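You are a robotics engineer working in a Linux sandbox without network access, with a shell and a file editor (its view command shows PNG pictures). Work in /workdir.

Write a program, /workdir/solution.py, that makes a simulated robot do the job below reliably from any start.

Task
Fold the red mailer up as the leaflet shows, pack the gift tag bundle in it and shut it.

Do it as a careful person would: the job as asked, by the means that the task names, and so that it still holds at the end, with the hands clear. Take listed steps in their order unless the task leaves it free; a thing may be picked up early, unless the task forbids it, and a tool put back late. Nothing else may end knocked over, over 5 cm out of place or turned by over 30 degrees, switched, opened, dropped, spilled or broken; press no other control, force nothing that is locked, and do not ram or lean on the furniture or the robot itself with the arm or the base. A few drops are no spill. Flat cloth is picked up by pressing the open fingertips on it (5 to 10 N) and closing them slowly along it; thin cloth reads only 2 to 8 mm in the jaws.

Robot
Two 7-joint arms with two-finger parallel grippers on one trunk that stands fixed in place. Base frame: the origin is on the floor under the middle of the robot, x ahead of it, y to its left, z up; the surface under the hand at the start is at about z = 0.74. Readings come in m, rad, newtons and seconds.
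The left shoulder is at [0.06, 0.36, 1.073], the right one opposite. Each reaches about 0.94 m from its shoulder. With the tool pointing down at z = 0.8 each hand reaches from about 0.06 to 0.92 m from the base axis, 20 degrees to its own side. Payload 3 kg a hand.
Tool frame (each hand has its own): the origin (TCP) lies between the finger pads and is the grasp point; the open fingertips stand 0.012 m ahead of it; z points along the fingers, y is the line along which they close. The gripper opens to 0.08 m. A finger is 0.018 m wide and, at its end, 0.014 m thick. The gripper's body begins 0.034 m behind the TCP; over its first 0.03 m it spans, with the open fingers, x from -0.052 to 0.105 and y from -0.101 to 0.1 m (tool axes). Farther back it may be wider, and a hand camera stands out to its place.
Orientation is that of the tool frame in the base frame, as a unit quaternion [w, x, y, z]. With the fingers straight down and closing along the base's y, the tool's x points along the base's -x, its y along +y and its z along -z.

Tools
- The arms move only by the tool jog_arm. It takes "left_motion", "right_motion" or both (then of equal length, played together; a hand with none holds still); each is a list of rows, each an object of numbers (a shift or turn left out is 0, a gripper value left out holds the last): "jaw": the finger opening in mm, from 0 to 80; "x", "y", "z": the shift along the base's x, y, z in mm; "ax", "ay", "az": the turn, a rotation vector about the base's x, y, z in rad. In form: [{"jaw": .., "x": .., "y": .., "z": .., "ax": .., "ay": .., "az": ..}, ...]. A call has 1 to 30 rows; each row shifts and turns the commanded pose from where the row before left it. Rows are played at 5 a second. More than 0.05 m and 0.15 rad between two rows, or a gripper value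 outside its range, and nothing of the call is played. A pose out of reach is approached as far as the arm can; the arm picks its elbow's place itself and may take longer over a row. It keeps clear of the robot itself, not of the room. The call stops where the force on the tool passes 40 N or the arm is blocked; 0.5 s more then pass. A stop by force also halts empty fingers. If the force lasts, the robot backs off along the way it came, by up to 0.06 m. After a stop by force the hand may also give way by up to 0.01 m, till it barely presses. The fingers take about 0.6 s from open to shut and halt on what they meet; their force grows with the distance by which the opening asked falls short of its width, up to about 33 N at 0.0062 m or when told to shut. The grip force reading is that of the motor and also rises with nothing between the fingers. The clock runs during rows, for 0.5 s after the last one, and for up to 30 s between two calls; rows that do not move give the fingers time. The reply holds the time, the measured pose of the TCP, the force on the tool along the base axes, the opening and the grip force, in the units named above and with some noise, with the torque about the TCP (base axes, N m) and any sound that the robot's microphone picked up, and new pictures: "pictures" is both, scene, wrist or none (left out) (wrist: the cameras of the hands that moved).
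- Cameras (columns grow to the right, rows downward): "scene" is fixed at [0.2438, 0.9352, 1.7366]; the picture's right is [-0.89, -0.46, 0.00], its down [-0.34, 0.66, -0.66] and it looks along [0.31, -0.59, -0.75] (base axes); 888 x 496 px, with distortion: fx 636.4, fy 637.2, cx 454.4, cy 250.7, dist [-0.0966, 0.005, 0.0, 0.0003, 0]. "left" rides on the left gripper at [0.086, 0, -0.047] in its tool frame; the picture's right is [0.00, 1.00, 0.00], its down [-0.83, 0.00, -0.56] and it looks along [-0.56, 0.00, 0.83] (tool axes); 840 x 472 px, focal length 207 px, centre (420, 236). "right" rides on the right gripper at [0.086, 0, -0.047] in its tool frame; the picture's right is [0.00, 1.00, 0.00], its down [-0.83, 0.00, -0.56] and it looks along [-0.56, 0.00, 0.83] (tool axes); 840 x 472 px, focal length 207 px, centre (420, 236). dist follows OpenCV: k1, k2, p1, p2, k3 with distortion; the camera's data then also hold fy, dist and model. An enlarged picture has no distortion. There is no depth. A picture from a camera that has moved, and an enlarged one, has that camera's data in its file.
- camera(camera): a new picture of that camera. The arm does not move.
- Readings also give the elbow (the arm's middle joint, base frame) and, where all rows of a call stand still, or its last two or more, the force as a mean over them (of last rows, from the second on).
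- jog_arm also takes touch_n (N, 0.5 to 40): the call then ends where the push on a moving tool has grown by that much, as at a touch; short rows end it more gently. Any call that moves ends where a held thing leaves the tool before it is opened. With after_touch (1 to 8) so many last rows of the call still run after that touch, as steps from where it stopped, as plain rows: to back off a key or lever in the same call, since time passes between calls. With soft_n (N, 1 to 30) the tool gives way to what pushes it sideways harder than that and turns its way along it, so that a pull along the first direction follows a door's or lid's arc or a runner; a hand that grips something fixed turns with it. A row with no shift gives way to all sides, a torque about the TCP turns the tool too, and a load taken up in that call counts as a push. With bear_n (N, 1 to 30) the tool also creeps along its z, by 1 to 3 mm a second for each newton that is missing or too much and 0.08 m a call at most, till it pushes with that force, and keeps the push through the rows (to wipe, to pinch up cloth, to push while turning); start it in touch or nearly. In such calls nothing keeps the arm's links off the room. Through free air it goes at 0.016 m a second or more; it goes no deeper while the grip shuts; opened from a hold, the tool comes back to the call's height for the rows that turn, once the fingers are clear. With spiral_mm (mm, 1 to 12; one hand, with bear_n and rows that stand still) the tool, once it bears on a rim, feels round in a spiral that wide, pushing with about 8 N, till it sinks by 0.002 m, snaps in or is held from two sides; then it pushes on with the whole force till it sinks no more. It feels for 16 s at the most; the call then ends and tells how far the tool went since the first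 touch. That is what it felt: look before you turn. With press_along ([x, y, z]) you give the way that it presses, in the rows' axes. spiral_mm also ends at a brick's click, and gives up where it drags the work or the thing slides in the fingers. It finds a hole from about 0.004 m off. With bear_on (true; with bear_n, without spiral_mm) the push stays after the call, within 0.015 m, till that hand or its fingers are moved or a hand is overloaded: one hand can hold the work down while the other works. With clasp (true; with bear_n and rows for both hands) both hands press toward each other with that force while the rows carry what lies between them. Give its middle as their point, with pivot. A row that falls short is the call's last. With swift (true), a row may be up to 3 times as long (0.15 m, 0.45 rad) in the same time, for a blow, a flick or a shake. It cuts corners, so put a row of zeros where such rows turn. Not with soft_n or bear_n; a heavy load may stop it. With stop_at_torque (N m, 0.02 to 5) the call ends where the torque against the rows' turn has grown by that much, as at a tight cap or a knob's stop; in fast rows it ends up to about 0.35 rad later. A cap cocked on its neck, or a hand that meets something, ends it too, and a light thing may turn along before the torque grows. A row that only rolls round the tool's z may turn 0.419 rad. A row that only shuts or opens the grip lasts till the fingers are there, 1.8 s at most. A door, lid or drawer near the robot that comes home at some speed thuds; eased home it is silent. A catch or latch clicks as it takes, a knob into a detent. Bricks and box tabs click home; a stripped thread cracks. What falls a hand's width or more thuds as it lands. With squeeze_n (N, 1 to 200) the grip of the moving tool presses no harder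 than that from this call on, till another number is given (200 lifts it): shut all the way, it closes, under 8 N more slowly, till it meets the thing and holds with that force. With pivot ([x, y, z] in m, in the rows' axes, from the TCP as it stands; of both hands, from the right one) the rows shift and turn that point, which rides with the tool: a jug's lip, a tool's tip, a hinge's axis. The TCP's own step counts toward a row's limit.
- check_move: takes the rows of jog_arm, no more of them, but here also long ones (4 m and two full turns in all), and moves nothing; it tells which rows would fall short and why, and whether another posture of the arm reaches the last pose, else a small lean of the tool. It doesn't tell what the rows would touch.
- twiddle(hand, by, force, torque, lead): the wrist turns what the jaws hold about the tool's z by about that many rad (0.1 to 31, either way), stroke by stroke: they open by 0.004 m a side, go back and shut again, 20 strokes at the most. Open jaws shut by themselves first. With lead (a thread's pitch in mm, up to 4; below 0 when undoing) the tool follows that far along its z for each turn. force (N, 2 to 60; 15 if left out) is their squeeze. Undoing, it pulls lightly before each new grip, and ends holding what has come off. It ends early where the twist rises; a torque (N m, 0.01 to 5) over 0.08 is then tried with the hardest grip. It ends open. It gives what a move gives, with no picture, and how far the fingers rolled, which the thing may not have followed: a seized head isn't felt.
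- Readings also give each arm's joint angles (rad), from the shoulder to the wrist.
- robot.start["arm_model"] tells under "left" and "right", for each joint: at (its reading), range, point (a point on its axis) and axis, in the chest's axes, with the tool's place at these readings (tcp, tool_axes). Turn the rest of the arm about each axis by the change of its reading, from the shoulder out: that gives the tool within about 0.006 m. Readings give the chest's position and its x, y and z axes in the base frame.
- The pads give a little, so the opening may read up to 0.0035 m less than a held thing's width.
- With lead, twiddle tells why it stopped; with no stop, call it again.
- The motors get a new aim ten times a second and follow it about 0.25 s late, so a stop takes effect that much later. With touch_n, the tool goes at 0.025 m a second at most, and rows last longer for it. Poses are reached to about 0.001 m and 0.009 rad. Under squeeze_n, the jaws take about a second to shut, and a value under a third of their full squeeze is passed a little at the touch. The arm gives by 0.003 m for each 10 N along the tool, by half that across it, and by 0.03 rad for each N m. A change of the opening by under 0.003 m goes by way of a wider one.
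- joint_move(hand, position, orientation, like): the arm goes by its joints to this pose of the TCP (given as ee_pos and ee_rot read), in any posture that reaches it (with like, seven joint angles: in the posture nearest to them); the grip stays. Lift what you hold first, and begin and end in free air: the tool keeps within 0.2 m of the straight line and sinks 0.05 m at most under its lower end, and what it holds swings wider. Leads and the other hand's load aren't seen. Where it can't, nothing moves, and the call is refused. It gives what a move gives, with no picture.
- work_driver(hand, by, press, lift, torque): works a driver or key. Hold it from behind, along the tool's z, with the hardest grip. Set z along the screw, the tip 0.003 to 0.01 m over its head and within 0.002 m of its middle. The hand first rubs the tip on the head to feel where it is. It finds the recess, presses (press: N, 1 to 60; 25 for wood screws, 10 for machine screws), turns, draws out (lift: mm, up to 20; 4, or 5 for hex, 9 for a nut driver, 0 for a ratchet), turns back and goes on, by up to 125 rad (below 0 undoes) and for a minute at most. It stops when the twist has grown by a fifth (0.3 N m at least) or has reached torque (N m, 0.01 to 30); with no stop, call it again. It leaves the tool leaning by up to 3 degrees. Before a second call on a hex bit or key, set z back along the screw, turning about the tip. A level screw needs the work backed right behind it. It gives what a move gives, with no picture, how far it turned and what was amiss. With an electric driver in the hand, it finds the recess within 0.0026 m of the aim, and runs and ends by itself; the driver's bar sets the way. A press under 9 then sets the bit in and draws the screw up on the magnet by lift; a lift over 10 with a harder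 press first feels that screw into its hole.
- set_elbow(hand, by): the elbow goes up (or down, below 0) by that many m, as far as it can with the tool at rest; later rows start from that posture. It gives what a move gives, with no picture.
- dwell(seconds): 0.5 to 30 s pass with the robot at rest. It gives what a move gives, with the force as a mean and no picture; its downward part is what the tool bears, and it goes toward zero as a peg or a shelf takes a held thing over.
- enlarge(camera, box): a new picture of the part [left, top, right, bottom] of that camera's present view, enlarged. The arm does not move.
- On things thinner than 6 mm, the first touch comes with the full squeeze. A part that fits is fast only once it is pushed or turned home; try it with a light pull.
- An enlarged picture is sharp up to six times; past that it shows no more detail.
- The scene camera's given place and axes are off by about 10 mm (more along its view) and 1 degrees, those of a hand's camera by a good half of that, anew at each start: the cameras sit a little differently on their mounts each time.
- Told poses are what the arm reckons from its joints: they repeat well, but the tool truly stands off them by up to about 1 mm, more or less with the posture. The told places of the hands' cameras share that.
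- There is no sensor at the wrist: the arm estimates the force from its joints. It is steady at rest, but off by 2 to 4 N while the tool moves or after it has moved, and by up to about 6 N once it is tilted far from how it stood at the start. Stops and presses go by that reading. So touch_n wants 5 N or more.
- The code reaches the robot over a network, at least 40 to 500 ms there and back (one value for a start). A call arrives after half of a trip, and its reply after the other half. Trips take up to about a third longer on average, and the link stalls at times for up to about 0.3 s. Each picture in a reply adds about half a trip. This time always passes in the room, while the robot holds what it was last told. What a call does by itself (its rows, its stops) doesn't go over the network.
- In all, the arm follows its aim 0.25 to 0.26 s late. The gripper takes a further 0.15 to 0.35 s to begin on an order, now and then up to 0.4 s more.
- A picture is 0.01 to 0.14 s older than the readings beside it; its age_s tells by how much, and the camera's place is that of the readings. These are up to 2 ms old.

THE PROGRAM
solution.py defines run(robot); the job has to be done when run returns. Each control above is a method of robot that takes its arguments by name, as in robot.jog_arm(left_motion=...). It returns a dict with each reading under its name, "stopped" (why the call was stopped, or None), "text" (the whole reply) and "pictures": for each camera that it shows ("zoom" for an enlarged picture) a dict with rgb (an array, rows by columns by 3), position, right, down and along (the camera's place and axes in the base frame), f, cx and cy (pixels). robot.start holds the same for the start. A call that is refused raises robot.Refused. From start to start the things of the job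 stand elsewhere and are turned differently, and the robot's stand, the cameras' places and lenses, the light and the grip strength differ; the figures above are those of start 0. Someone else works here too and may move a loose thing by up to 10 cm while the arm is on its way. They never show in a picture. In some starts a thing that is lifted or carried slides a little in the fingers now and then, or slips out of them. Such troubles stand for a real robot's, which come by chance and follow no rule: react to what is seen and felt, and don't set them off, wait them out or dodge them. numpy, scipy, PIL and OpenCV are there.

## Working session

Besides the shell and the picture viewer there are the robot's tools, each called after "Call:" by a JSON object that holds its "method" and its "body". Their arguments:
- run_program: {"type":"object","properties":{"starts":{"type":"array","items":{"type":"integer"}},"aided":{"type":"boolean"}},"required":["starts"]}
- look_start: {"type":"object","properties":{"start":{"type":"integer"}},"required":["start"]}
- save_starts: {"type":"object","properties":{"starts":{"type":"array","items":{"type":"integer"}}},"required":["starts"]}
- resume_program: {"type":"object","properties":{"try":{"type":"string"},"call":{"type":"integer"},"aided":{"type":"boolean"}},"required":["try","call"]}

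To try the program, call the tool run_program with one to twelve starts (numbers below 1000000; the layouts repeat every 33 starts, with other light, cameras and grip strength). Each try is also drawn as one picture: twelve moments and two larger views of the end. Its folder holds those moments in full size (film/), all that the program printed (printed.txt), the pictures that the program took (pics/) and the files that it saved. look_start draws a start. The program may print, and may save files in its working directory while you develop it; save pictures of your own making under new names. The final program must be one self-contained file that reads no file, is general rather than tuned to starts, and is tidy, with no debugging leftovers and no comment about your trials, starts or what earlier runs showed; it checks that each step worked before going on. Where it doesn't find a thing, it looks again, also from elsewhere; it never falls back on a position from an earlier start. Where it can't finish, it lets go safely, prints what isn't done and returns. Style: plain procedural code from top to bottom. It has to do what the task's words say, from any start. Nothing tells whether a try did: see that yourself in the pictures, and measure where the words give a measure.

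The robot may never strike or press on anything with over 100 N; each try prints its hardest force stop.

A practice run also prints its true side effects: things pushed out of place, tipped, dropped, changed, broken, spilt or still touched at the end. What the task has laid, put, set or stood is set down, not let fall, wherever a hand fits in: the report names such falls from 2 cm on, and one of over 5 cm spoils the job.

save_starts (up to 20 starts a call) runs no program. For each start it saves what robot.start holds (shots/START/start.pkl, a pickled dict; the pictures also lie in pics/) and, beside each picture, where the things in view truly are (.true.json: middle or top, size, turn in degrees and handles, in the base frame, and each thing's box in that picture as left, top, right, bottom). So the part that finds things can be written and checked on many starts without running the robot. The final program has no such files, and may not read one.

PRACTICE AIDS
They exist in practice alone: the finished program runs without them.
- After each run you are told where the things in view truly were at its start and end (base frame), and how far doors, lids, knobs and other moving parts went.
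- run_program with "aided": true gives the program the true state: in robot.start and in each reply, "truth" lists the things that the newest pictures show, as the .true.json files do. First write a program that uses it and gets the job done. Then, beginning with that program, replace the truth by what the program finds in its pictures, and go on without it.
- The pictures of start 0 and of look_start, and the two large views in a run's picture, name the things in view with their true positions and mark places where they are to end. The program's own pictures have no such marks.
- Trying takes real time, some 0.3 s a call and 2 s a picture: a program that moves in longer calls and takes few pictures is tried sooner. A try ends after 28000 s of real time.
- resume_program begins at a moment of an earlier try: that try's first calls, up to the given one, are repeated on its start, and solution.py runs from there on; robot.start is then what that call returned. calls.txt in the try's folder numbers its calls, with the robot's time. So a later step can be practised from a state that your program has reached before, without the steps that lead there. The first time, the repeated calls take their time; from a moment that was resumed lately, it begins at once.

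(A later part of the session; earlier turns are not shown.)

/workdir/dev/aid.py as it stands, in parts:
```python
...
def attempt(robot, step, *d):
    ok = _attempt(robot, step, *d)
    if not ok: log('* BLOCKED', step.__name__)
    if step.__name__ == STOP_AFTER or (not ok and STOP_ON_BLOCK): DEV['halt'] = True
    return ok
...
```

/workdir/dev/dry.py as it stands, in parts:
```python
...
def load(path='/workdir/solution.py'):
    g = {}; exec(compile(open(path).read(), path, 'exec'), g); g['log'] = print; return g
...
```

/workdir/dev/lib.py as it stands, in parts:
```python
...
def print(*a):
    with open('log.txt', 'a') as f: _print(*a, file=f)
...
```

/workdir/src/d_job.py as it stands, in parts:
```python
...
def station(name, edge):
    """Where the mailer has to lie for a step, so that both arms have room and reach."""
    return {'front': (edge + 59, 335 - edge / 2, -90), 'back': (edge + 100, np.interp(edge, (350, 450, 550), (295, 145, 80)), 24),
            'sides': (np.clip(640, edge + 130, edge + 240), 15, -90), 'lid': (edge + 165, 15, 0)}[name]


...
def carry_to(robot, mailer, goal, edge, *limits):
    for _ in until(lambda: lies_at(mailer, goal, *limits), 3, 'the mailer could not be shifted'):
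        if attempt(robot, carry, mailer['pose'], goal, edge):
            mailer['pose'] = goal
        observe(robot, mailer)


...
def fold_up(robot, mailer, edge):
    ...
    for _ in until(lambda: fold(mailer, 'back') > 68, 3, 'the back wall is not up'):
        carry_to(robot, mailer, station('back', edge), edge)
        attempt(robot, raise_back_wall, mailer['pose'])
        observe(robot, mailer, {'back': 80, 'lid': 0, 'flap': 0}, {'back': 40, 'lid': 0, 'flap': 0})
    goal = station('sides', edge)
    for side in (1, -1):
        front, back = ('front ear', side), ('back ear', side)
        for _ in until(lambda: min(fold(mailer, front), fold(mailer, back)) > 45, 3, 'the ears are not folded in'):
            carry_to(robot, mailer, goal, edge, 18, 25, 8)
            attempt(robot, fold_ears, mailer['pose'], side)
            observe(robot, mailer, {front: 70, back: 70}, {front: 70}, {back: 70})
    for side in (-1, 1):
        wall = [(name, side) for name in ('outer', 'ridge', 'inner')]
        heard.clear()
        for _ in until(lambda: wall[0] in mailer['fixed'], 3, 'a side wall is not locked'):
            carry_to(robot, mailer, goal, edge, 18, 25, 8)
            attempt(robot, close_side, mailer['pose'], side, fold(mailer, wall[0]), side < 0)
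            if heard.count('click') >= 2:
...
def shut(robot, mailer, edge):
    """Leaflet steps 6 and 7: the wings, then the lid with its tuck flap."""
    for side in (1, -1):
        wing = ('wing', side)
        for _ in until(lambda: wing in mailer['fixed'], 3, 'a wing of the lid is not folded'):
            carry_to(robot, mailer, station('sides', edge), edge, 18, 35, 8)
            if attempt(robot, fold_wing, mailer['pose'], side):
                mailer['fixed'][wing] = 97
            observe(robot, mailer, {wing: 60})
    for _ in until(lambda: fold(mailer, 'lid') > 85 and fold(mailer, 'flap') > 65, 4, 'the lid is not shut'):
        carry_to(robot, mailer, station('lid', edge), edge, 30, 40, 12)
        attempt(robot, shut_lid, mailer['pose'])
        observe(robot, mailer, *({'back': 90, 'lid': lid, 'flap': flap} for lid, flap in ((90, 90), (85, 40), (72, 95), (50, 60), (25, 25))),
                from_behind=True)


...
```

```bash
cd /workdir && cat src/b_sight.py; cat dev/dry.py
```

```text
# ---------------------------------------------------------------- the mailer's shape

def both_sides(half):
    return half + [(-u, v) for u, v in reversed(half)]


def cut_pattern():
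    """Panels of the blank: name, parent, crease (axis, place) and flat outline."""
    panels = [
        ('base', None, None, both_sides([(85.85, -53.5), (85.85, 53.5)])),
        ('front', 'base', ('v', -53.5), both_sides([(0, -93), (7, -96), (10, -103), (83.35, -103), (83.35, -53.5)])),
        ('back', 'base', ('v', 53.5), both_sides([(83.35, 53.5), (83.35, 103.5)])),
        ('lid', 'back', ('v', 103.5), both_sides([(78.5, 103.5), (78.5, 208)])),
        ('flap', 'lid', ('v', 208), both_sides([(74, 208), (74, 234), (71.3, 244.5), (64, 251.8), (54, 254.5)]))]
    for side in (1, -1):
        ear = [(83.35, 55.5), (133.5, 55.5), (133.5, 86), (110, 100.5), (83.35, 102)]
        for name, parent, crease, outline in (
                ('front ear', 'front', 83.35, [(u, -v) for u, v in ear]),
                ('back ear', 'back', 83.35, ear),
                ('wing', 'lid', 77.45, [(77.45, 105), (100, 119), (112, 135), (120.5, 152), (120.5, 189), (77.45, 204)]),
                ('outer', 'base', 85.85, [(85.85, -54.3), (135.75, -54.3), (135.75, 54.3), (85.85, 54.3)]),
                ('ridge', ('outer', side), 135.75, [(135.75, -53), (140.55, -53), (140.55, 53), (135.75, 53)]),
                ('inner', ('ridge', side), 140.55, [(140.55, -51.5), (190.5, -48.5), (190.5, 48.5), (140.55, 51.5)])):
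            panels.append(((name, side), parent, ('u', side * crease), [(side * u, v) for u, v in outline]))
    return panels


PANELS = cut_pattern()


def panel_corners(pose, folds):
    """Corners of every panel in the base frame; folds maps a panel's name to its angle."""
    frames = {None: (turn('z', pose[2]), place(pose, (0, 0, 1.2)))}
    corners = []
    for name, parent, crease, outline in PANELS:
        rot, origin = frames[parent]
        if folds.get(name):
            axis, at = crease
            point = np.array([at, 0, 0] if axis == 'u' else [0, at, 0])
            bend = turn('y', -np.sign(at) * folds[name]) if axis == 'u' else turn('x', np.sign(at) * folds[name])
            rot, origin = rot @ bend, origin + rot @ (point - bend @ point)
        frames[name] = rot, origin
        corners.append(origin + np.array(outline) @ rot[:, :2].T)
    return corners


# ---------------------------------------------------------------- seeing

CLEAR_ROWS = 280                 # the hand hides the picture below this row
GRID = np.meshgrid(np.arange(250, 1100, 2.0), np.arange(-650, 750, 2.0), indexing='ij')
mount = np.zeros(6)              # error of the right hand camera's told place and axes


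def make_view(picture):
    rgb = cv2.GaussianBlur(picture['rgb'].astype(np.float32), (0, 0), 0.7)
    red, green, blue = np.moveaxis(rgb + 6, 2, 0)
    return dict(origin=np.array(picture['position']) * 1000, f=picture['f'], centre=np.array([picture['cx'], picture['cy']]) - 0.5,
                axes=np.column_stack([picture['right'], picture['down'], picture['along']]),
                light=np.log(red + green + blue), yellow=np.log(green / blue), tint=red - green,
                red=((red > 1.6 * green) & (red > 1.5 * blue) & (green < 1.35 * blue)).astype(np.float32))


def eye(view, error=mount):
    return view['origin'] + view['axes'] @ error[:3], view['axes'] @ Rotation.from_rotvec(error[3:], degrees=True).as_matrix()


def project(view, points, error=mount):
    origin, axes = eye(view, error)
    local = (points - origin) @ axes
    return view['centre'] + view['f'] * local[..., :2] / np.maximum(local[..., 2:], 1)


def sample(image, pixels):
    """Values at pixel positions; NaN outside the clear part of the picture."""
    pixels = np.clip(pixels, -9, 2000).astype(np.float32)
    return cv2.remap(image[:CLEAR_ROWS], pixels[..., 0], pixels[..., 1], cv2.INTER_LINEAR, borderValue=np.nan)


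def from_above(view, layer, height=0):
    """A layer of the view laid out on GRID at a height."""
    return sample(view[layer], project(view, np.stack([*GRID, np.full_like(GRID[0], MAT + height)], -1)))


def filled(shape, polygons):
    mask = np.zeros(shape, np.uint8)
    for polygon in polygons:
        cv2.fillPoly(mask, [np.round(np.clip(polygon, -3000, 3000) * 8).astype(np.int32)], 1, shift=3)
    return mask.astype(np.float32)


def search_mailer(view, folds, about, yaws):
    """Rough pose at which the mailer's outline covers the red best."""
    red = np.nan_to_num(2 * from_above(view, 'red')[::2, ::2] - 1)
    red = cv2.copyMakeBorder(red, 80, 80, 80, 80, cv2.BORDER_CONSTANT, value=0)
    origin = eye(view)[0]
    found = []
    for yaw in yaws:
        cast = [origin + (corners - origin) * (origin[2] - MAT) / (origin[2] - corners[:, 2:]) for corners in panel_corners((*about, yaw), folds)]
        inside = filled((161, 161), [(corners[:, 1::-1] - about[::-1]) / 4 + 80 for corners in cast])
        score = cv2.matchTemplate(red, 1.5 * inside - 0.5 * cv2.dilate(inside, np.ones((9, 9))), cv2.TM_CCORR)
        row, column = np.unravel_index(score.argmax(), score.shape)
        found.append((score.max(), GRID[0][2 * row, 0], GRID[1][0, 2 * column], yaw))
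    return max(found)[1:]


def rim_weights():
    """Matrices that turn the stacked corners into points on the edges and into their directions."""
    points, ways, first = [], [], 0
    total = sum(len(panel[3]) for panel in PANELS)
    for *_, outline in PANELS:
        ends = np.eye(total)[first:first + len(outline)]
        for i in range(len(outline)):
            count = int(np.hypot(*np.subtract(outline[i], outline[i - 1])) // 6)
            points += [ends[i - 1] + (k + 0.5) / count * (ends[i] - ends[i - 1]) for k in range(count)]
            ways += [(ends[i] - ends[i - 1]) / 100] * count
        first += len(outline)
    return np.array(points), np.array(ways)


RIM, RIM_WAYS = rim_weights()


def match_outline(view, corners, error, reach):
    """For the rim points on the model's outline: their normals and where the red ends along them."""
    stacked = np.vstack(corners)
    pixels = project(view, RIM @ stacked, error)
    along = project(view, (RIM + RIM_WAYS) @ stacked, error) - pixels
    normal = along[:, ::-1] * [1, -1] / (np.linalg.norm(along, axis=1, keepdims=True) + 1e-9)
    model = filled(view['red'].shape, [project(view, panel, error) for panel in corners])
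    sides = sample(model, pixels[:, None] + np.array([-5, -2.5, 2.5, 5])[:, None] * normal[:, None])
    outward = (sides[:, 1] > 0.9) & (sides[:, 2:].sum(1) < 0.1)
    inward = (sides[:, 2] > 0.9) & (sides[:, :2].sum(1) < 0.1)
    index = np.flatnonzero(outward | inward)
    if not len(index):
        return index, np.zeros((0, 2)), np.zeros((0, 2)), 0
    normal = normal[index] * np.where(outward[index], 1, -1)[:, None]
    steps = np.arange(-reach - 2, reach + 2.1, 0.5)
    line = pixels[index, None] + steps[:, None] * normal[:, None]
    red, tint = sample(view['red'], line), sample(view['tint'], line)
    drop = np.nan_to_num((tint[:, 2:-6] - tint[:, 6:-2]) * (red[:, :-8] > 0.5) * (red[:, 8:] < 0.5))
    best = (drop / (1 + (steps[4:-4] / reach) ** 2)).argmax(1)
    near = np.clip(drop - 0.6 * drop[np.arange(len(best)), best, None], 0, None) * (abs(np.arange(drop.shape[1]) - best[:, None]) <= 3)
    good = near.sum(1) > 0
    offset = near[good] @ steps[4:-4] / near[good].sum(1)
    return index[good], normal[good], pixels[index[good]] + offset[:, None] * normal[good], len(index)


def fit_mailer(views, pose, folds, loose=(), calibrate=False):
    """Refine the pose, the loose folds and, if asked, the camera's mount on the outline in the views.

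    Returns the pose, the folds and the share of the outline that was found where the model has it.
    """
    start = np.array([*pose, *(folds[name] for name in loose), *(mount if calibrate else ())], float)
    slack = np.array([50, 50, 20] + [8] * len(loose) + [4, 4, 4, 0.5, 0.5, 0.5] * calibrate)

    def unpack(values):
        return panel_corners(values[:3], {**folds, **dict(zip(loose, values[3:]))}), values[-6:] if calibrate else mount

    def misses(values):
        corners, error = unpack(values)
        points = RIM @ np.vstack(corners)
        return np.concatenate([((project(view, points[index], error) - seen) * normal).sum(1)
                               for view, (index, normal, seen, _) in zip(views, matches)] + [(values - start) / slack])
    values = start
    for reach in (20, 14, 9, 6, 4, 3):
        matches = [match_outline(view, *unpack(values), reach) for view in views]
        values = least_squares(misses, values, loss='cauchy', f_scale=reach / 5, x_scale=slack, max_nfev=8).x
    if calibrate:
        mount[:] = values[-6:]
    share = (abs(misses(values)[:-len(start)]) < 1.5).sum() / max(40, sum(match[3] for match in matches))
    return (values[0], values[1], wrap(values[2])), {**folds, **dict(zip(loose, values[3:]))}, share


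def steps_across(view, axis, within):
    """Rise in brightness along x (axis 0) or y (axis 1) that runs straight across a part of GRID."""
    light = np.where(within & (from_above(view, 'red') == 0), from_above(view, 'light'), np.nan)
    rise = np.ma.masked_invalid(np.roll(light, -2, axis) - np.roll(light, 2, axis))
    return np.where(rise.count(1 - axis) > 40, np.ma.median(rise, 1 - axis).filled(0), 0)


def find_table_edge(view):
    """The table's front edge: the long straight step from the dark floor up to its top."""
    rise = steps_across(view, 0, (GRID[0] < eye(view)[0][0] + 30) & (abs(GRID[1] - 50) < 400))
    peak = rise.argmax()
    weight = np.clip(rise - rise[peak] / 2, 0, None) * (abs(np.arange(len(rise)) - peak) < 5)
    return float(weight @ GRID[0][:, 0] / weight.sum()) if rise[peak] > 0.2 else None


def mismatch(view, pose, folds):
    """Number of pixels that are red outside the model's outline or not red inside it."""
    model = filled(view['red'].shape, [project(view, panel) for panel in panel_corners(pose, folds)])
    return abs(model - view['red'])[:CLEAR_ROWS].sum()


def find_bundle(view, edge, about, radius):
    """Pose of the bundle near a place: a tan block of its size with nothing like it round it."""
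    yellow = from_above(view, 'yellow')
    on_mat = (GRID[0] > edge + 30) & (GRID[0] < edge + 420) & (abs(GRID[1]) < 450) & (from_above(view, 'red') == 0)
    if not on_mat.any():
        return None
    plain = np.percentile(yellow[on_mat], 35)
    tan = np.minimum(*(np.nan_to_num((from_above(view, 'yellow', height) - plain) * (1 - from_above(view, 'red', height)))
                       for height in (0, 22)))
    tan = np.clip((tan - 0.12) / 0.2, 0, 1).astype(np.float32)
    allowed = (np.hypot(GRID[0] - about[0], GRID[1] - about[1]) < radius) & (GRID[0] > edge) & (GRID[0] < edge + 450)
    found = []
    for yaw in range(-90, 90, 10):
        inner, outer = (filled((71, 71), [cv2.boxPoints(((35, 35), (length, length - 16), 90 - yaw))]) for length in (39, 58))
        ring = outer - cv2.dilate(inner, np.ones((7, 7)))
        score = cv2.filter2D(tan, -1, inner / inner.sum() - 1.5 * ring / ring.sum()) * allowed
        found.append((score.max(), GRID[0].flat[score.argmax()], GRID[1].flat[score.argmax()], yaw))
    score, *pose = max(found)
    if score < 0.4:
        return None
    points = np.column_stack([axis[cv2.blur(tan, (2, 2)) * tan > 0.4] for axis in GRID])
    points = points[(abs((points - pose[:2]) @ turn('z', pose[2])[:2, :2]) < (48, 33)).all(1)]
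    centre, (length, width), yaw = cv2.minAreaRect(points.astype(np.float32))
    if length < width:
        length, width, yaw = width, length, yaw + 90
    return np.array([*centre, wrap(2 * yaw) / 2] if abs(length - 80) < 12 and abs(width - 48) < 10 else pose)
"""kinematic dry run of a built program: reach, joint margins, arm-arm and table clearance per call"""
import sys, numpy as np, pickle, os
sys.path.insert(0, '/workdir/dev'); import kin
from scipy.spatial.transform import Rotation as Rot
def segdist(a, b, c, d):
    t = np.linspace(0, 1, 12)[:, None]; P = a + t * (b - a); Q = c + t * (d - c)
    return np.sqrt(((P[:, None] - Q[None]) ** 2).sum(-1)).min()
def ball(c, r):
    k = np.arange(26) + .5; z = 1 - 2 * k / 26; a = k * 2.39996
    return c + 1.05 * r * np.c_[np.sqrt(1 - z * z) * np.cos(a), np.sqrt(1 - z * z) * np.sin(a), z]
def arm_parts(h, q, jaw):
    P, R, pts, axs = kin.fk(h, q, True); parts = kin.hand_world(P, R, jaw)
    w = pts[5]; a6 = axs[5]; a5 = axs[4] * np.sign((w - pts[3]) @ axs[4])
    parts['wrist'] = np.vstack([ball(w - a6 * 10, 52), ball(w + a6 * 75, 50)])
    parts['wrist2'] = np.vstack([ball(w, 50), ball(P - R[:, 2] * 207, 48)])
    parts['fore'] = np.vstack([ball(w + a6 * 75, 45), ball(w - a5 * 250, 60)])
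    parts['elbow'] = np.vstack([ball(w - a5 * 250, 62), ball(pts[3], 75)])
    return parts
class Refused(Exception): pass
class Dry:
    dry = True; Refused = Refused
    def __init__(s, k=15, edge=390, box=None, verbose=True):
        st = pickle.load(open('/workdir/shots/%d/start.pkl' % k, 'rb')); s.edge = edge; s.verbose = verbose
        s.q = {h: np.array(st[h + '_joint angles']) for h in ('left', 'right')}
        s.pose = {h: kin.fk(h, s.q[h]) for h in s.q}; s.jaw = {h: 80. for h in s.q}; s.t = 0; s.n = 0; s.box = box
        s.start = s.reply(); s.worst = {}; s.obst = None
    def reply(s):
        r = dict(t=s.t, stopped=None, text='', pictures={})
        for h in s.q:
            p, R = s.pose[h]; x, y, z, w = Rot.from_matrix(R).as_quat()
            r.update({h + '_ee_pos': p / 1000, h + '_ee_rot': [w, x, y, z], h + '_wrist_force': [0, 0, 0], h + '_wrist_torque': [0, 0, 0], h + '_width': s.jaw[h] / 1000, h + '_grip_force': 0, h + '_joint angles': s.q[h]})
        return r
    def joint_move(s, hand, position, orientation, like): s.q[hand] = kin.ik(hand, *s.pose[hand], np.array(like, float), 0)[0]; s.t += 1.6; s.n += 1; return s.reply()
    def dwell(s, seconds): s.t += seconds; return s.reply()
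    def jog_arm(s, left_motion=None, right_motion=None, **kw):
        rows = {h: m for h, m in (('left', left_motion), ('right', right_motion)) if m}; s.n += 1
        N = len(next(iter(rows.values()))); res = dict(arms=(999, ''), table=(999, ''), joint=(9, ''), reach=(0, ''))
        for i in range(N):
            for h, m in rows.items():
                r = m[i]; p, R = s.pose[h]; d = np.array([r.get(k, 0) for k in 'xyz']); a = np.array([r.get(k, 0) for k in ('ax', 'ay', 'az')])
                assert np.linalg.norm(d) <= 50.01 and np.linalg.norm(a) <= 0.1501
                s.pose[h] = (p + d, Rot.from_rotvec(a).as_matrix() @ R); s.jaw[h] = r.get('jaw', s.jaw[h])
                s.q[h], err, mar = kin.ik(h, *s.pose[h], s.q[h], 0)
                j = int(np.argmin(np.minimum(s.q[h] - kin.LO, kin.HI - s.q[h])))
                res['joint'] = min(res['joint'], (round(mar, 2), '%s j%d' % (h[0], j + 1))); res['reach'] = min(res['reach'], (-round(err), h[0]))
            if i % 2 and i != N - 1: continue
            A = {h: arm_parts(h, s.q[h], s.jaw[h]) for h in s.q}
            d, pair = kin.clearance(A['left'], A['right']); res['arms'] = min(res['arms'], (round(d), '%s/%s' % pair))
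            slabs = dict(table=kin.boxpts((s.edge, s.edge + 600), (-900, 900), (600, 740)), stand=kin.boxpts((-200, 185), (-520, 520), (600, 745)),
                         leaflet=np.array([[x, y, z] for y in (-400, 500) for x, z in ((s.edge + 445, 740), (s.edge + 608, 997), (s.edge + 650, 740))], float))
            for h in rows:
                d, pair = kin.clearance(A[h], slabs, skip=(('f+', 'table'), ('f-', 'table'))); res['table'] = min(res['table'], (round(d), '%s %s/%s' % (h[0], *pair)))
        s.t += N * 0.2 + 0.7
        for k, v in res.items(): s.worst[k] = min(s.worst.get(k, v), v)
        return s.reply()
    def report(s, tag, *a):
        res = s.worst; s.worst = {}
        if not res: return
        lim = dict(arms=18, table=9, joint=0.1, reach=-1)
        bad = [k for k in res if res[k][0] < lim[k]]
        if s.verbose or bad: print('%s %s: %s' % ('!!' if bad else '  ', tag, ' '.join('%s=%s(%s)' % (k, *res[k]) for k in (res if s.verbose else bad))))
def load(path='/workdir/solution.py'):
    g = {}; exec(compile(open(path).read(), path, 'exec'), g); g['log'] = print; return g
def go(edge, box, verbose=False, k=15):
    print('----', edge, box); g = load(); r = Dry(k, edge, box, verbose); g['say'] = r.report; g['run'](r); r.report('end'); print('t=%.0f' % r.t); return r
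```

```bash
cd /workdir && cat dev/aid.py dev/build.py dev/sum.sh; ls runs | tail -20; nproc
```

```text
# ---------------------------------------------------------------- development aids
import builtins, sys, pickle, traceback
np.set_printoptions(precision=1, suppress=True, linewidth=200)
DEV = {'box': (600, 0, -90), 'th': {}, 'calls': 0, 'last': ''}
def log(*a):
    with open('log.txt', 'a') as f: builtins.print(*a, file=f)
def f1(v): return '[' + ' '.join('%.1f' % x for x in v) + ']'
def f0(v): return '[' + ' '.join('%.0f' % x for x in v) + ']'
def short(n): return ''.join(w[0] if w not in ('wing', 'wall') else w[:2] for w in n.split()[2:])
def truth(): return now.get('truth') or []
def angles(): return ' '.join(sorted('%s=%.0f' % (short(t['name']), t['now']) for t in truth() if 'now' in t and 'mailer' in t['name'] and abs(t['now']) > 0.9))
def say(tag):
    box = DEV['box']; B = turn('z', box[2]); c = place(box, (0, 0, 0))
    m = [t for t in truth() if t['name'] == 'red mailer']
    mm = (f0(B.T @ (np.array(m[0]['centre']) * 1000 - c)) + ' y%.0f t%.0f' % (wrap(m[0]['yaw'] - box[2]), m[0]['tilt'])) if m else ''
    hs = ''
    for h in HANDS:
        p, R = measured(h); q = B.T @ (p + R @ np.array(TIP, float) - c)
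        if q[2] < 200: hs += ' %s%s f%s' % (h[0].upper(), f1(q), f0(B.T @ np.array(now[h + '_wrist_force']))) + (' w%.1f' % (1000 * now[h + '_width']) if now[h + '_grip_force'] > 4 else '')
    log('%s #%d t=%.0f%s | %s %s' % (tag, DEV['calls'], now['t'], hs, angles(), mm))
class Counted:
    def __init__(s, robot): s._r = robot
    def __getattr__(s, n):
        f = getattr(s._r, n)
        if n not in ('jog_arm', 'camera', 'enlarge', 'dwell', 'check_move', 'joint_move', 'set_elbow'): return f
        def g(**k):
            DEV['calls'] += 1; r = f(**k); now.update(r)
            fr = sys._getframe(1)
            while fr.f_code.co_name in ('move', 'photograph', 'go'): fr = fr.f_back
            name = fr.f_code.co_name
            if n == 'jog_arm' and (r['stopped'] or name not in ('travel', 'let_go')): say('  %s:%d' % (name, fr.f_lineno - fr.f_code.co_firstlineno))
            with open('joints.txt', 'a') as fj: builtins.print(DEV['calls'], n, name, *(np.round(now[h + '_joint angles'], 2).tolist() for h in HANDS), file=fj)
            if r['stopped']: log('* STOPPED', r['stopped'][:90], *('[' + ' '.join('%.2f' % x for x in now[h + '_joint angles']) + ']' for h in HANDS))
            for l in sorted(set(r['text'].split('\n'))):
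                if l.startswith('heard') or 'short' in l: log('*  >', l[:200])
            return r
        return g
_observe, _attempt, _survey, _find, _fit, _run = observe, attempt, survey, find_bundle, fit_mailer, run
def fit_mailer(views, *a, **k):
    r = _fit(views, *a, **k); DEV['share'][r[0]] = r[2]; DEV['seen'] = truth(); return r
DEV['share'] = {}
def report(mailer, tag):
    DEV['box'] = p = mailer['pose']; m = [t for t in DEV['seen'] if t['name'] == 'red mailer']
    err = f1([*(turn('z', p[2]).T @ (np.array(m[0]['centre']) * 1000 - place(p, (0, 0, 0))))[:2], wrap(m[0]['yaw'] - p[2])]) if m else ''
    fo = ' '.join('%s=%.0f' % (n if isinstance(n, str) else ''.join(w[0] for w in n[0].split()) + '+-'[n[1] < 0], a) for n, a in mailer['folds'].items() if n not in mailer['fixed'])
    log('* %s #%d t=%.0f %s sh%.2f err%s %s | %s' % (tag, DEV['calls'], now['t'], f1(p), DEV['share'].get(p, 0), err, fo, angles()))
    DEV['mailer'] = mailer
    pickle.dump(dict(mailer=mailer, edge=DEV.get('edge'), mount=mount.copy(), bundle=DEV.get('bundle')), open('state_%d.pkl' % DEV['calls'], 'wb'))
def observe(robot, mailer, *o, **k):
    _observe(robot, mailer, *o, **k); report(mailer, 'seen')
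def survey(robot):
    mailer, DEV['edge'] = _survey(robot); report(mailer, 'survey edge %.1f mount %s' % (DEV['edge'], f1(mount))); return mailer, DEV['edge']
def find_bundle(*a):
    b = _find(*a); t = [t for t in truth() if t['name'] == 'gift tag bundle']
    if b is not None: DEV['bundle'] = b
    log('* bundle #%d' % DEV['calls'], None if b is None else f1(b), ('true ' + f0([*np.array(t[0]['centre']) * 1000, wrap(2 * t[0]['yaw']) / 2])) if t else ''); return b
def attempt(robot, step, *d):
    ok = _attempt(robot, step, *d)
    if not ok: log('* BLOCKED', step.__name__)
    if step.__name__ == STOP_AFTER or (not ok and STOP_ON_BLOCK): DEV['halt'] = True
    return ok
_until = until
def until(*a):
    for _ in _until(*a):
        if DEV.get('halt'): raise Unfinished('dev halt')
        yield
def run(robot):
    robot = Counted(robot)
    if not STATE: return _run(robot)
    DEV['calls'] = FROM; note(robot.start); aim.update({h: measured(h) for h in HANDS})
    st = pickle.loads(STATE); mount[:] = st['mount']; mailer, edge = st['mailer'], st['edge']; DEV.update(box=mailer['pose'], edge=edge, bundle=st['bundle'])
    try:
        if ('outer', 1) not in mailer['fixed']: fold_up(robot, mailer, edge)
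        if ('wing', 1) not in mailer['fixed']: pack(robot, mailer, edge, st['bundle'])
        shut(robot, mailer, edge); print('done')
    except (Unfinished, Blocked) as e: print('not done', e)
def begin(robot, call, box):
    robot = Counted(robot); DEV.update(calls=call, box=box); note(robot.start); aim.update({h: measured(h) for h in HANDS}); return robot
def true_box():
    m = [t for t in truth() if t['name'] == 'red mailer'][0]; return (m['centre'][0] * 1000, m['centre'][1] * 1000, m['yaw'])
"""build.py [final] [from=RUN:CALL] [stop=step] [block=1] [x=file]"""
import sys, glob, runpy, os
os.chdir('/workdir'); a = dict(x.split('=') if '=' in x else (x, 1) for x in sys.argv[1:])
s = ''.join(open(f).read() for f in sorted(glob.glob('src/*.py')))
if 'final' not in a:
    st, call = None, 0
    if 'from' in a:
        r, call = a['from'].split(':'); st = open('runs/%s/state_%s.pkl' % (r, call), 'rb').read()
    s += open('dev/aid.py').read() + 'STATE = %r\nFROM = %s\nSTOP_AFTER = %r\nSTOP_ON_BLOCK = %r\n' % (st, call, a.get('stop'), 'block' in a)
    if 'x' in a: s += open('dev/' + a['x']).read()
open('solution.py', 'w').write(s); assert runpy.run_path('solution.py')['run']
#!/bin/bash
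# sum.sh RUNPREFIX : one short block per start
for d in /workdir/runs/$1_start*; do echo "== $(basename $d) $(grep -o 'edge [0-9.]*' $d/log.txt | head -1) | $(tail -1 $d/printed.txt | cut -c1-90)"
grep '^\*' $d/log.txt | grep -v '^\* \(seen\|bundle #[0-9]* \[\|survey\)\|click' | sed -e 's/the force on the tool passed its limit//; s/out of reach, approached as far as the arm can//; s/(the reading.*//' | cut -c1-130 | uniq | head -${2:-8}
grep '^\* seen' $d/log.txt | tail -1 | cut -c1-200; done
049_start32
049_start8
050_start2
050_start3
050_start32
050_start8
051_start3
052_start32
053_start32
054_start3
055_start11
055_start18
055_start2
055_start25
055_start30
055_start32
055_start4
055_start8
056_start8
057_start8
2
```

View /workdir/start0/pics/000_scene.png

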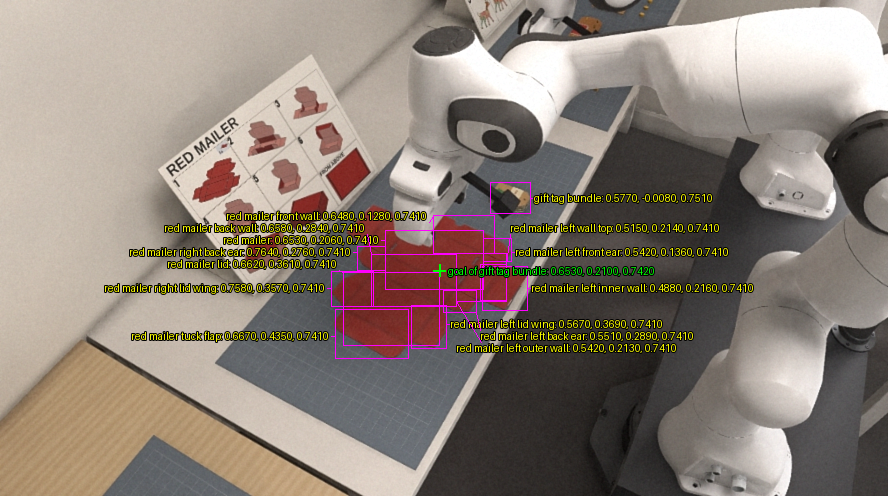

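```bash
cd /workdir && cat > /tmp/d1.py <<'E'
import sys; sys.path.insert(0,'dev'); import dry2, dry, numpy as np
# trace the smallest j6 per call for the side steps
def trace(name, edge, *d):
    g = dry2.load(); r = dry2.R(15, edge, None, False); r.report = lambda *a: None; dry2.R.grip['w']=0.0035
    g['note'](r.start); g['aim'].update({h: g['measured'](h) for h in g['HANDS']}); g['park'](r,'left','right'); r.worst={}
    ik = dry.kin.ik; J=[]
    def ik2(h,*a):
        o = ik(h,*a); J.append((round(float(o[0][5]),2), h[0], r.n)); return o
    dry.kin.ik = ik2; n0=r.n
    ok = g['attempt'](r, g[name], *d); dry.kin.ik = ik
    m=min(J); print(name, edge, d, ok, 'j6min', m[0], m[1], 'call', m[2]-n0, ' '.join('%s=%s(%s)' % (k,*v) for k,v in r.worst.items()), flush=True)
if __name__=='__main__':
  for x in (600,620,640):
    for s in (1,-1):
        trace('fold_ears',347,(x,15,-90),s)
E
time python /tmp/d1.py
```

```text
fold_ears 347 ((600, 15, -90), 1) True j6min -1.22 r call 12 arms=50(block/body) table=25(l cam/table) joint=-0.64(r j6) reach=0()
fold_ears 347 ((600, 15, -90), -1) True j6min -1.26 l call 12 arms=2(wrist/wrist) table=25(r cam/table) joint=-0.68(l j6) reach=0()
fold_ears 347 ((620, 15, -90), 1) True j6min -0.13 r call 8 arms=49(wrist/wrist) table=19(r f-/leaflet) joint=0.44(r j6) reach=0()
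fold_ears 347 ((620, 15, -90), -1) True j6min -0.15 l call 8 arms=50(body/block) table=19(l f+/leaflet) joint=0.42(l j6) reach=0()
fold_ears 347 ((640, 15, -90), 1) True j6min -0.07 r call 8 arms=50(block/body) table=2(r f-/leaflet) joint=0.51(r j6) reach=0()
fold_ears 347 ((640, 15, -90), -1) True j6min -0.08 l call 8 arms=50(body/block) table=2(l f+/leaflet) joint=0.5(l j6) reach=0()
real	0m5.046s
user	0m4.915s
sys	0m0.075s
```

```bash
cd /workdir && python - <<'E'
import re
p='src/d_job.py'; s=open(p).read()
s=s.replace("""'sides': (np.clip(640, edge + 130, edge + 240), 15, -90), 'lid': (edge + 165, 15, 0)}[name]""",
"""'sides': (np.clip(640, edge + 130, edge + 280), 15, -90), 'wings': (np.clip(640, edge + 130, edge + 245), 15, -90),
            'lid': (edge + 165, 15, 0)}[name]""")
s=s.replace("carry_to(robot, mailer, station('sides', edge), edge, 18, 35, 8)","carry_to(robot, mailer, station('wings', edge), edge, 18, 35, 8)")
s=s.replace("""            carry_to(robot, mailer, goal, edge, 18, 25, 8)
            attempt(robot, fold_ears""","""            carry_to(robot, mailer, goal, edge, 12, 25, 8)
            attempt(robot, fold_ears""")
open(p,'w').write(s)
E
cat > /tmp/d2.py <<'E'
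import sys; sys.path.insert(0,'/tmp'); from d1 import *
for x in (612,627,639):
  for y,yaw in ((15,-90),(-10,-84),(40,-96),(-10,-96),(40,-84)):
    for s in (1,-1):
        trace('fold_ears',347,(x,y,yaw),s)
for x in (575,592,610):
    for s in (1,-1): trace('fold_wing',347,(x,15,-90),s)
for x in (610,627,645):
    for s in (1,-1): trace('close_side',347,(x,15,-90),s,0,s<0)
E
python /tmp/d2.py
```

```text
fold_ears 347 ((612, 15, -90), 1) True j6min -0.15 r call 8 arms=47(wrist/wrist) table=25(l cam/table) joint=0.42(r j6) reach=0()
fold_ears 347 ((612, 15, -90), -1) True j6min -1.26 l call 12 arms=5(wrist/wrist) table=25(r cam/table) joint=-0.68(l j6) reach=0()
fold_ears 347 ((612, -10, -84), 1) True j6min -0.04 r call 8 arms=48(wrist/wrist) table=8(r f-/leaflet) joint=0.54(r j6) reach=0()
fold_ears 347 ((612, -10, -84), -1) True j6min -1.26 l call 12 arms=1(wrist/wrist) table=25(r cam/table) joint=-0.68(l j6) reach=0()
fold_ears 347 ((612, 40, -96), 1) True j6min -1.22 r call 12 arms=50(block/body) table=25(l cam/table) joint=-0.64(r j6) reach=0()
fold_ears 347 ((612, 40, -96), -1) True j6min -0.04 l call 8 arms=50(body/block) table=8(l f+/leaflet) joint=0.53(l j4) reach=0()
fold_ears 347 ((612, -10, -96), 1) True j6min -1.22 r call 12 arms=50(block/body) table=25(l cam/table) joint=-0.64(r j6) reach=0()
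fold_ears 347 ((612, -10, -96), -1) True j6min -0.06 l call 8 arms=50(body/block) table=8(l f+/leaflet) joint=0.52(l j6) reach=0()
fold_ears 347 ((612, 40, -84), 1) True j6min -0.05 r call 8 arms=45(wrist/wrist) table=8(r f-/leaflet) joint=0.52(r j6) reach=0()
fold_ears 347 ((612, 40, -84), -1) True j6min -1.26 l call 12 arms=8(wrist/wrist) table=25(r cam/table) joint=-0.68(l j6) reach=0()
fold_ears 347 ((627, 15, -90), 1) True j6min -0.11 r call 8 arms=50(block/body) table=13(r f-/leaflet) joint=0.47(r j6) reach=0()
fold_ears 347 ((627, 15, -90), -1) True j6min -0.11 l call 8 arms=50(body/block) table=13(l f+/leaflet) joint=0.46(l j6) reach=0()
fold_ears 347 ((627, -10, -84), 1) True j6min -0.01 r call 8 arms=50(block/body) table=0(r f-/leaflet) joint=0.56(r j6) reach=0()
fold_ears 347 ((627, -10, -84), -1) True j6min -1.26 l call 12 arms=3(wrist/wrist) table=25(r cam/table) joint=-0.68(l j6) reach=0()
fold_ears 347 ((627, 40, -96), 1) True j6min -1.22 r call 12 arms=50(block/body) table=25(l cam/table) joint=-0.64(r j6) reach=0()
fold_ears 347 ((627, 40, -96), -1) True j6min -0.01 l call 8 arms=50(body/block) table=0(l body/leaflet) joint=0.57(l j4) reach=0()
fold_ears 347 ((627, -10, -96), 1) True j6min -1.22 r call 12 arms=50(block/body) table=25(l cam/table) joint=-0.64(r j6) reach=0()
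fold_ears 347 ((627, -10, -96), -1) True j6min -0.02 l call 8 arms=50(body/block) table=0(l f+/leaflet) joint=0.55(l j6) reach=0()
fold_ears 347 ((627, 40, -84), 1) True j6min -0.02 r call 8 arms=49(wrist/wrist) table=0(r f-/leaflet) joint=0.56(r j6) reach=0()
fold_ears 347 ((627, 40, -84), -1) True j6min -1.26 l call 12 arms=11(wrist/wrist) table=25(r cam/table) joint=-0.68(l j6) reach=0()
fold_ears 347 ((639, 15, -90), 1) True j6min -0.07 r call 8 arms=50(block/body) table=3(r f-/leaflet) joint=0.5(r j6) reach=0()
fold_ears 347 ((639, 15, -90), -1) True j6min -0.08 l call 8 arms=50(body/block) table=3(l f+/leaflet) joint=0.5(l j6) reach=0()
fold_ears 347 ((639, -10, -84), 1) True j6min 0.01 r call 8 arms=50(block/body) table=0(r body/leaflet) joint=0.59(r j6) reach=0()
fold_ears 347 ((639, -10, -84), -1) True j6min -0.22 l call 8 arms=50(body/block) table=20(l f+/leaflet) joint=0.36(l j6) reach=0()
fold_ears 347 ((639, 40, -96), 1) True j6min -0.13 r call 8 arms=50(block/body) table=20(r f-/leaflet) joint=0.44(r j6) reach=0()
fold_ears 347 ((639, 40, -96), -1) True j6min 0.02 l call 8 arms=50(body/block) table=0(l body/leaflet) joint=0.59(l j6) reach=0()
fold_ears 347 ((639, -10, -96), 1) True j6min -1.22 r call 12 arms=50(block/body) table=20(r f-/leaflet) joint=-0.64(r j6) reach=0()
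fold_ears 347 ((639, -10, -96), -1) True j6min 0.0 l call 8 arms=50(body/block) table=0(l body/leaflet) joint=0.58(l j6) reach=0()
fold_ears 347 ((639, 40, -84), 1) True j6min 0.01 r call 8 arms=50(block/body) table=0(r body/leaflet) joint=0.58(r j6) reach=0()
fold_ears 347 ((639, 40, -84), -1) True j6min -1.26 l call 12 arms=14(wrist/wrist) table=20(l f+/leaflet) joint=-0.68(l j6) reach=0()
fold_wing 347 ((575, 15, -90), 1) True j6min 0.43 l call 2 arms=55(block/f+) table=41(r cam/table) joint=0.68(l j4) reach=0()
fold_wing 347 ((575, 15, -90), -1) True j6min 0.46 r call 2 arms=55(f-/block) table=41(l cam/table) joint=0.78(l j4) reach=0()
fold_wing 347 ((592, 15, -90), 1) True j6min 0.46 l call 2 arms=55(block/f+) table=33(r body/leaflet) joint=0.71(l j4) reach=0()
fold_wing 347 ((592, 15, -90), -1) True j6min 0.49 r call 2 arms=55(f-/block) table=33(l body/leaflet) joint=0.8(l j4) reach=0()
fold_wing 347 ((610, 15, -90), 1) True j6min 0.48 l call 2 arms=55(block/f+) table=18(r body/leaflet) joint=0.74(l j4) reach=0()
fold_wing 347 ((610, 15, -90), -1) True j6min 0.51 r call 2 arms=55(f-/block) table=18(l body/leaflet) joint=0.82(l j4) reach=0()
close_side 347 ((610, 15, -90), 1, 0, False) True j6min 0.08 r call 10 arms=9(block/body) table=22(l cam/table) joint=0.64(l j4) reach=0()
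close_side 347 ((610, 15, -90), -1, 0, True) True j6min 0.07 l call 13 arms=9(body/block) table=22(l cam/table) joint=0.65(l j6) reach=0()
close_side 347 ((627, 15, -90), 1, 0, False) True j6min 0.1 r call 10 arms=9(block/body) table=22(l cam/table) joint=0.67(l j4) reach=0()
close_side 347 ((627, 15, -90), -1, 0, True) True j6min 0.1 l call 13 arms=9(body/block) table=22(l cam/table) joint=0.67(l j6) reach=0()
close_side 347 ((645, 15, -90), 1, 0, False) True j6min 0.13 r call 10 arms=9(block/body) table=22(l cam/table) joint=0.71(l j4) reach=0()
close_side 347 ((645, 15, -90), -1, 0, True) True j6min 0.13 l call 13 arms=9(body/block) table=22(l cam/table) joint=0.7(l j6) reach=0()
```

```bash
cd /workdir && cat > /tmp/d3.py <<'E'
import sys; sys.path.insert(0,'dev'); import dry2, dry, numpy as np
np.set_printoptions(precision=2, suppress=True, linewidth=200)
def tr(name, edge, *d, patch=None):
    g = dry2.load(); r = dry2.R(15, edge, None, False); r.report = lambda *a: None; dry2.R.grip['w']=0.0035
    g['note'](r.start); g['aim'].update({h: g['measured'](h) for h in g['HANDS']}); g['park'](r,'left','right'); r.worst={}
    ik = dry.kin.ik; n0=r.n
    def ik2(h,p,R,*a):
        o = ik(h,p,R,*a)
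        if 8<=r.n-n0<=10: print(r.n-n0,h[0],(p+R[:,2]*12).round(),o[0]); 
        return o
    dry.kin.ik = ik2
    ok = g['attempt'](r, g[name], *d); dry.kin.ik = ik
tr('fold_ears',347,(627,15,-90),1)
E
python /tmp/d3.py; sed -n 1,80p dev/kin.py
```

```text
8 r [ 745. -139.  766.] [ 0.36  0.84 -0.01  1.7   1.09  0.24 -1.46]
8 r [ 738. -140.  766.] [ 0.35  0.83  0.01  1.73  1.11  0.23 -1.48]
8 r [ 730. -140.  766.] [ 0.34  0.81  0.02  1.75  1.13  0.21 -1.5 ]
8 r [ 721. -142.  766.] [ 0.35  0.8   0.04  1.79  1.18  0.16 -1.49]
8 r [ 713. -143.  766.] [ 0.35  0.79  0.06  1.81  1.22  0.11 -1.49]
8 r [ 704. -145.  766.] [ 0.35  0.78  0.08  1.84  1.28  0.06 -1.48]
8 r [ 696. -143.  766.] [ 0.35  0.77  0.1   1.85  1.33  0.01 -1.47]
8 r [ 687. -141.  766.] [ 0.35  0.77  0.12  1.86  1.38 -0.05 -1.47]
8 r [ 679. -140.  766.] [ 0.34  0.77  0.16  1.87  1.45 -0.11 -1.48]
8 r [ 673. -135.  766.] [ 0.46  0.75  0.04  1.91  1.34 -0.07 -1.27]
8 r [ 668. -131.  766.] [ 0.58  0.75 -0.07  1.94  1.27 -0.03 -1.09]
8 r [ 663. -127.  766.] [ 0.69  0.75 -0.18  1.96  1.2   0.01 -0.93]
8 r [ 659. -119.  766.] [ 0.78  0.76 -0.27  1.97  1.15  0.05 -0.8 ]
8 r [ 656. -111.  766.] [ 0.87  0.78 -0.35  1.97  1.11  0.08 -0.68]
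8 r [ 659. -102.  766.] [ 0.92  0.8  -0.41  1.95  1.06  0.13 -0.58]
8 r [661. -94. 766.] [ 0.97  0.82 -0.46  1.93  1.03  0.18 -0.5 ]
8 r [666. -88. 766.] [ 0.98  0.84 -0.48  1.91  1.01  0.2  -0.47]
9 r [659. -94. 766.] [ 0.97  0.82 -0.46  1.94  1.03  0.18 -0.5 ]
9 r [ 655. -111.  766.] [ 0.87  0.77 -0.35  1.97  1.11  0.08 -0.68]
9 r [ 658. -125.  766.] [ 0.74  0.75 -0.24  1.98  1.17  0.04 -0.86]
9 r [ 660. -139.  766.] [ 0.61  0.73 -0.11  1.97  1.25 -0.01 -1.06]
9 r [ 658. -157.  766.] [ 0.4   0.71  0.08  1.98  1.36 -0.05 -1.36]
9 r [ 656. -176.  766.] [ 0.22  0.7   0.23  1.97  1.48 -0.07 -1.67]
9 r [ 654. -179.  781.] [ 0.24  0.65  0.19  2.02  1.41 -0.04 -1.58]
9 r [ 652. -182.  795.] [ 0.27  0.6   0.15  2.06  1.35 -0.02 -1.5 ]
9 r [ 651. -186.  810.] [ 0.3   0.56  0.11  2.1   1.3   0.01 -1.44]
10 l [573.  67. 767.] [ 0.1   0.64  0.37  2.1   0.99  0.37 -2.12]
10 l [573.  67. 767.] [ 0.1   0.64  0.37  2.1   0.99  0.37 -2.12]
10 l [573.  67. 767.] [ 0.1   0.64  0.37  2.1   0.99  0.37 -2.12]
10 l [573.  67. 807.] [ 0.11  0.53  0.35  2.14  0.96  0.43 -2.04]
import numpy as np, pickle
from scipy.spatial.transform import Rotation as Rot
from scipy.optimize import least_squares
from scipy.spatial import cKDTree, ConvexHull
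AM = pickle.load(open('/workdir/shots/0/start.pkl','rb'))['arm_model']
CH = np.array([0,0,1073.])
def rod(a,t):
    K=np.array([[0,-a[2],a[1]],[a[2],0,-a[0]],[-a[1],a[0],0]]); return np.eye(3)+np.sin(t)*K+(1-np.cos(t))*K@K
def fk(h,q,full=False):
    m=AM[h]; R=np.eye(3); t=np.zeros(3); pts=[]; axs=[]
    for i in range(7):
        a=np.array(m['axis'][i]); a/=np.linalg.norm(a); p=np.array(m['point'][i])*1000
        pts.append(R@p+t+CH); axs.append(R@a)
        Ri=rod(a,q[i]-m['at'][i]); t=t+R@(p-Ri@p); R=R@Ri
    P=R@(np.array(m['tcp'])*1000)+t+CH; Rt=R@np.array(m['tool_axes']).T
    return (P,Rt,np.array(pts),np.array(axs)) if full else (P,Rt)
LO=np.array(AM['left']['range'])[:,0]; HI=np.array(AM['left']['range'])[:,1]
def ik(h,p,R,q0=None,w3=1.0):
    """damped IK keeping j3 small; limits ignored, margin reported"""
    q=np.array([0.3,0.4,0.1,2.0,0,0.7,0.]) if q0 is None else np.array(q0,float)
    for it in range(100):
        P,Rt,pts,axs=fk(h,q,True)
        e=np.r_[(p-P)/300,Rot.from_matrix(R@Rt.T).as_rotvec()]
        J=np.vstack([np.cross(axs,P-pts).T/300,axs.T])
        Jp=J.T@np.linalg.inv(J@J.T+1e-4*np.eye(6))
        g=np.zeros(7); g[2]=-(q[2]-0.1)*0.5*w3
        g+=-2*np.clip(q-(HI-0.25),0,None)+2*np.clip(LO+0.25-q,0,None)
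        dq=Jp@e+(np.eye(7)-np.linalg.pinv(J)@J)@g*0.5
        n=np.abs(dq).max(); q=q+dq*min(1,0.3/max(n,1e-9)); q[3]=max(q[3],0.47)
        if n<1e-4: break
    P,Rt=fk(h,q); err=np.linalg.norm(p-P)
    if q0 is None:
        if q[6]>HI[6]+0.28: q[6]-=2*np.pi
        if q[6]<LO[6]-0.28: q[6]+=2*np.pi
    return q,err,min((q-LO).min(),(HI-q).min())
def boxpts(x,y,z): return np.array([[a,b,c] for a in x for b in y for c in z],float)
def hand_parts(jaw):
    j=jaw/2; P={}
    for s,n in ((1,'f+'),(-1,'f-')):
        P[n]=np.vstack([boxpts((-9,9),(s*j,s*(j+13.5)),(12,)),boxpts((-10.5,10.5),(s*j,s*(j+25.5)),(-24,-35))])
    P['body']=np.vstack([boxpts((-17,17),(-98,98),(-34.5,)),boxpts((-20,20),(-104,104),(-46,-110)),boxpts((-32,32),(-32,32),(-100,))])
    P['block']=boxpts((-53,-28),(-18,18),(-44,-87))
    P['cam']=np.array([[x,y,z] for x,z in ((74,-62),(94,-47),(114,-72),(94,-88)) for y in (-16,16)],float)
    P['stalk']=np.array([[x,y,z] for x,z in ((28,-90),(32,-102),(80,-69),(86,-81)) for y in (-7,7)],float)
    a=np.linspace(0,2*np.pi,12,endpoint=False)
    P['l7']=np.array([[46*np.cos(t),46*np.sin(t),z] for t in a for z in (-108,-160)])
    P['grip']=boxpts((-25,25),(-100,100),(-108,-135))
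    P['l6']=np.array([[54*np.cos(t),54*np.sin(t),z] for t in a for z in (-155,-265)])
    return P
def hand_world(p,R,jaw): return {k:v@R.T+p for k,v in hand_parts(jaw).items()}
def gjk(A,B):
    """distance between convex point sets (0 when they overlap), Gilbert's iteration with simplex QP"""
    from scipy.optimize import nnls
    D=(A[:,None,:]-B[None,:,:]).reshape(-1,3)
    M=np.vstack([D.T,np.full(len(D),1e4)]); x,_=nnls(M,np.array([0,0,0,1e4]),maxiter=2000)
    return np.linalg.norm(D.T@x/x.sum())
def clearance(PA,PB,skip=()):
    best=(1e9,None)
    c=[]
    for a,A in PA.items():
        for b,B in PB.items():
            if (a,b) in skip or a in skip or b in skip: continue
            gap=np.linalg.norm(np.maximum(0,np.maximum(A.min(0)-B.max(0),B.min(0)-A.max(0))))
            c.append((gap,a,b))
    for gap,a,b in sorted(c):
        if gap>=best[0]: break
        d=gjk(PA[a],PB[b])
        if d<best[0]: best=(d,(a,b))
    return best
if __name__=='__main__':
    print(fk('left',[0.264,0.799,0.159,1.798,0.829,0.532,1.162]))
    P,R=fk('left',[0.264,0.799,0.159,1.798,0.829,0.532,1.162]); print(ik('left',P,R))
    P,R=fk('right',[0.415,0.569,0.162,2.232,-0.251,0.358,0.841]); print(P,ik('right',P,R))
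```

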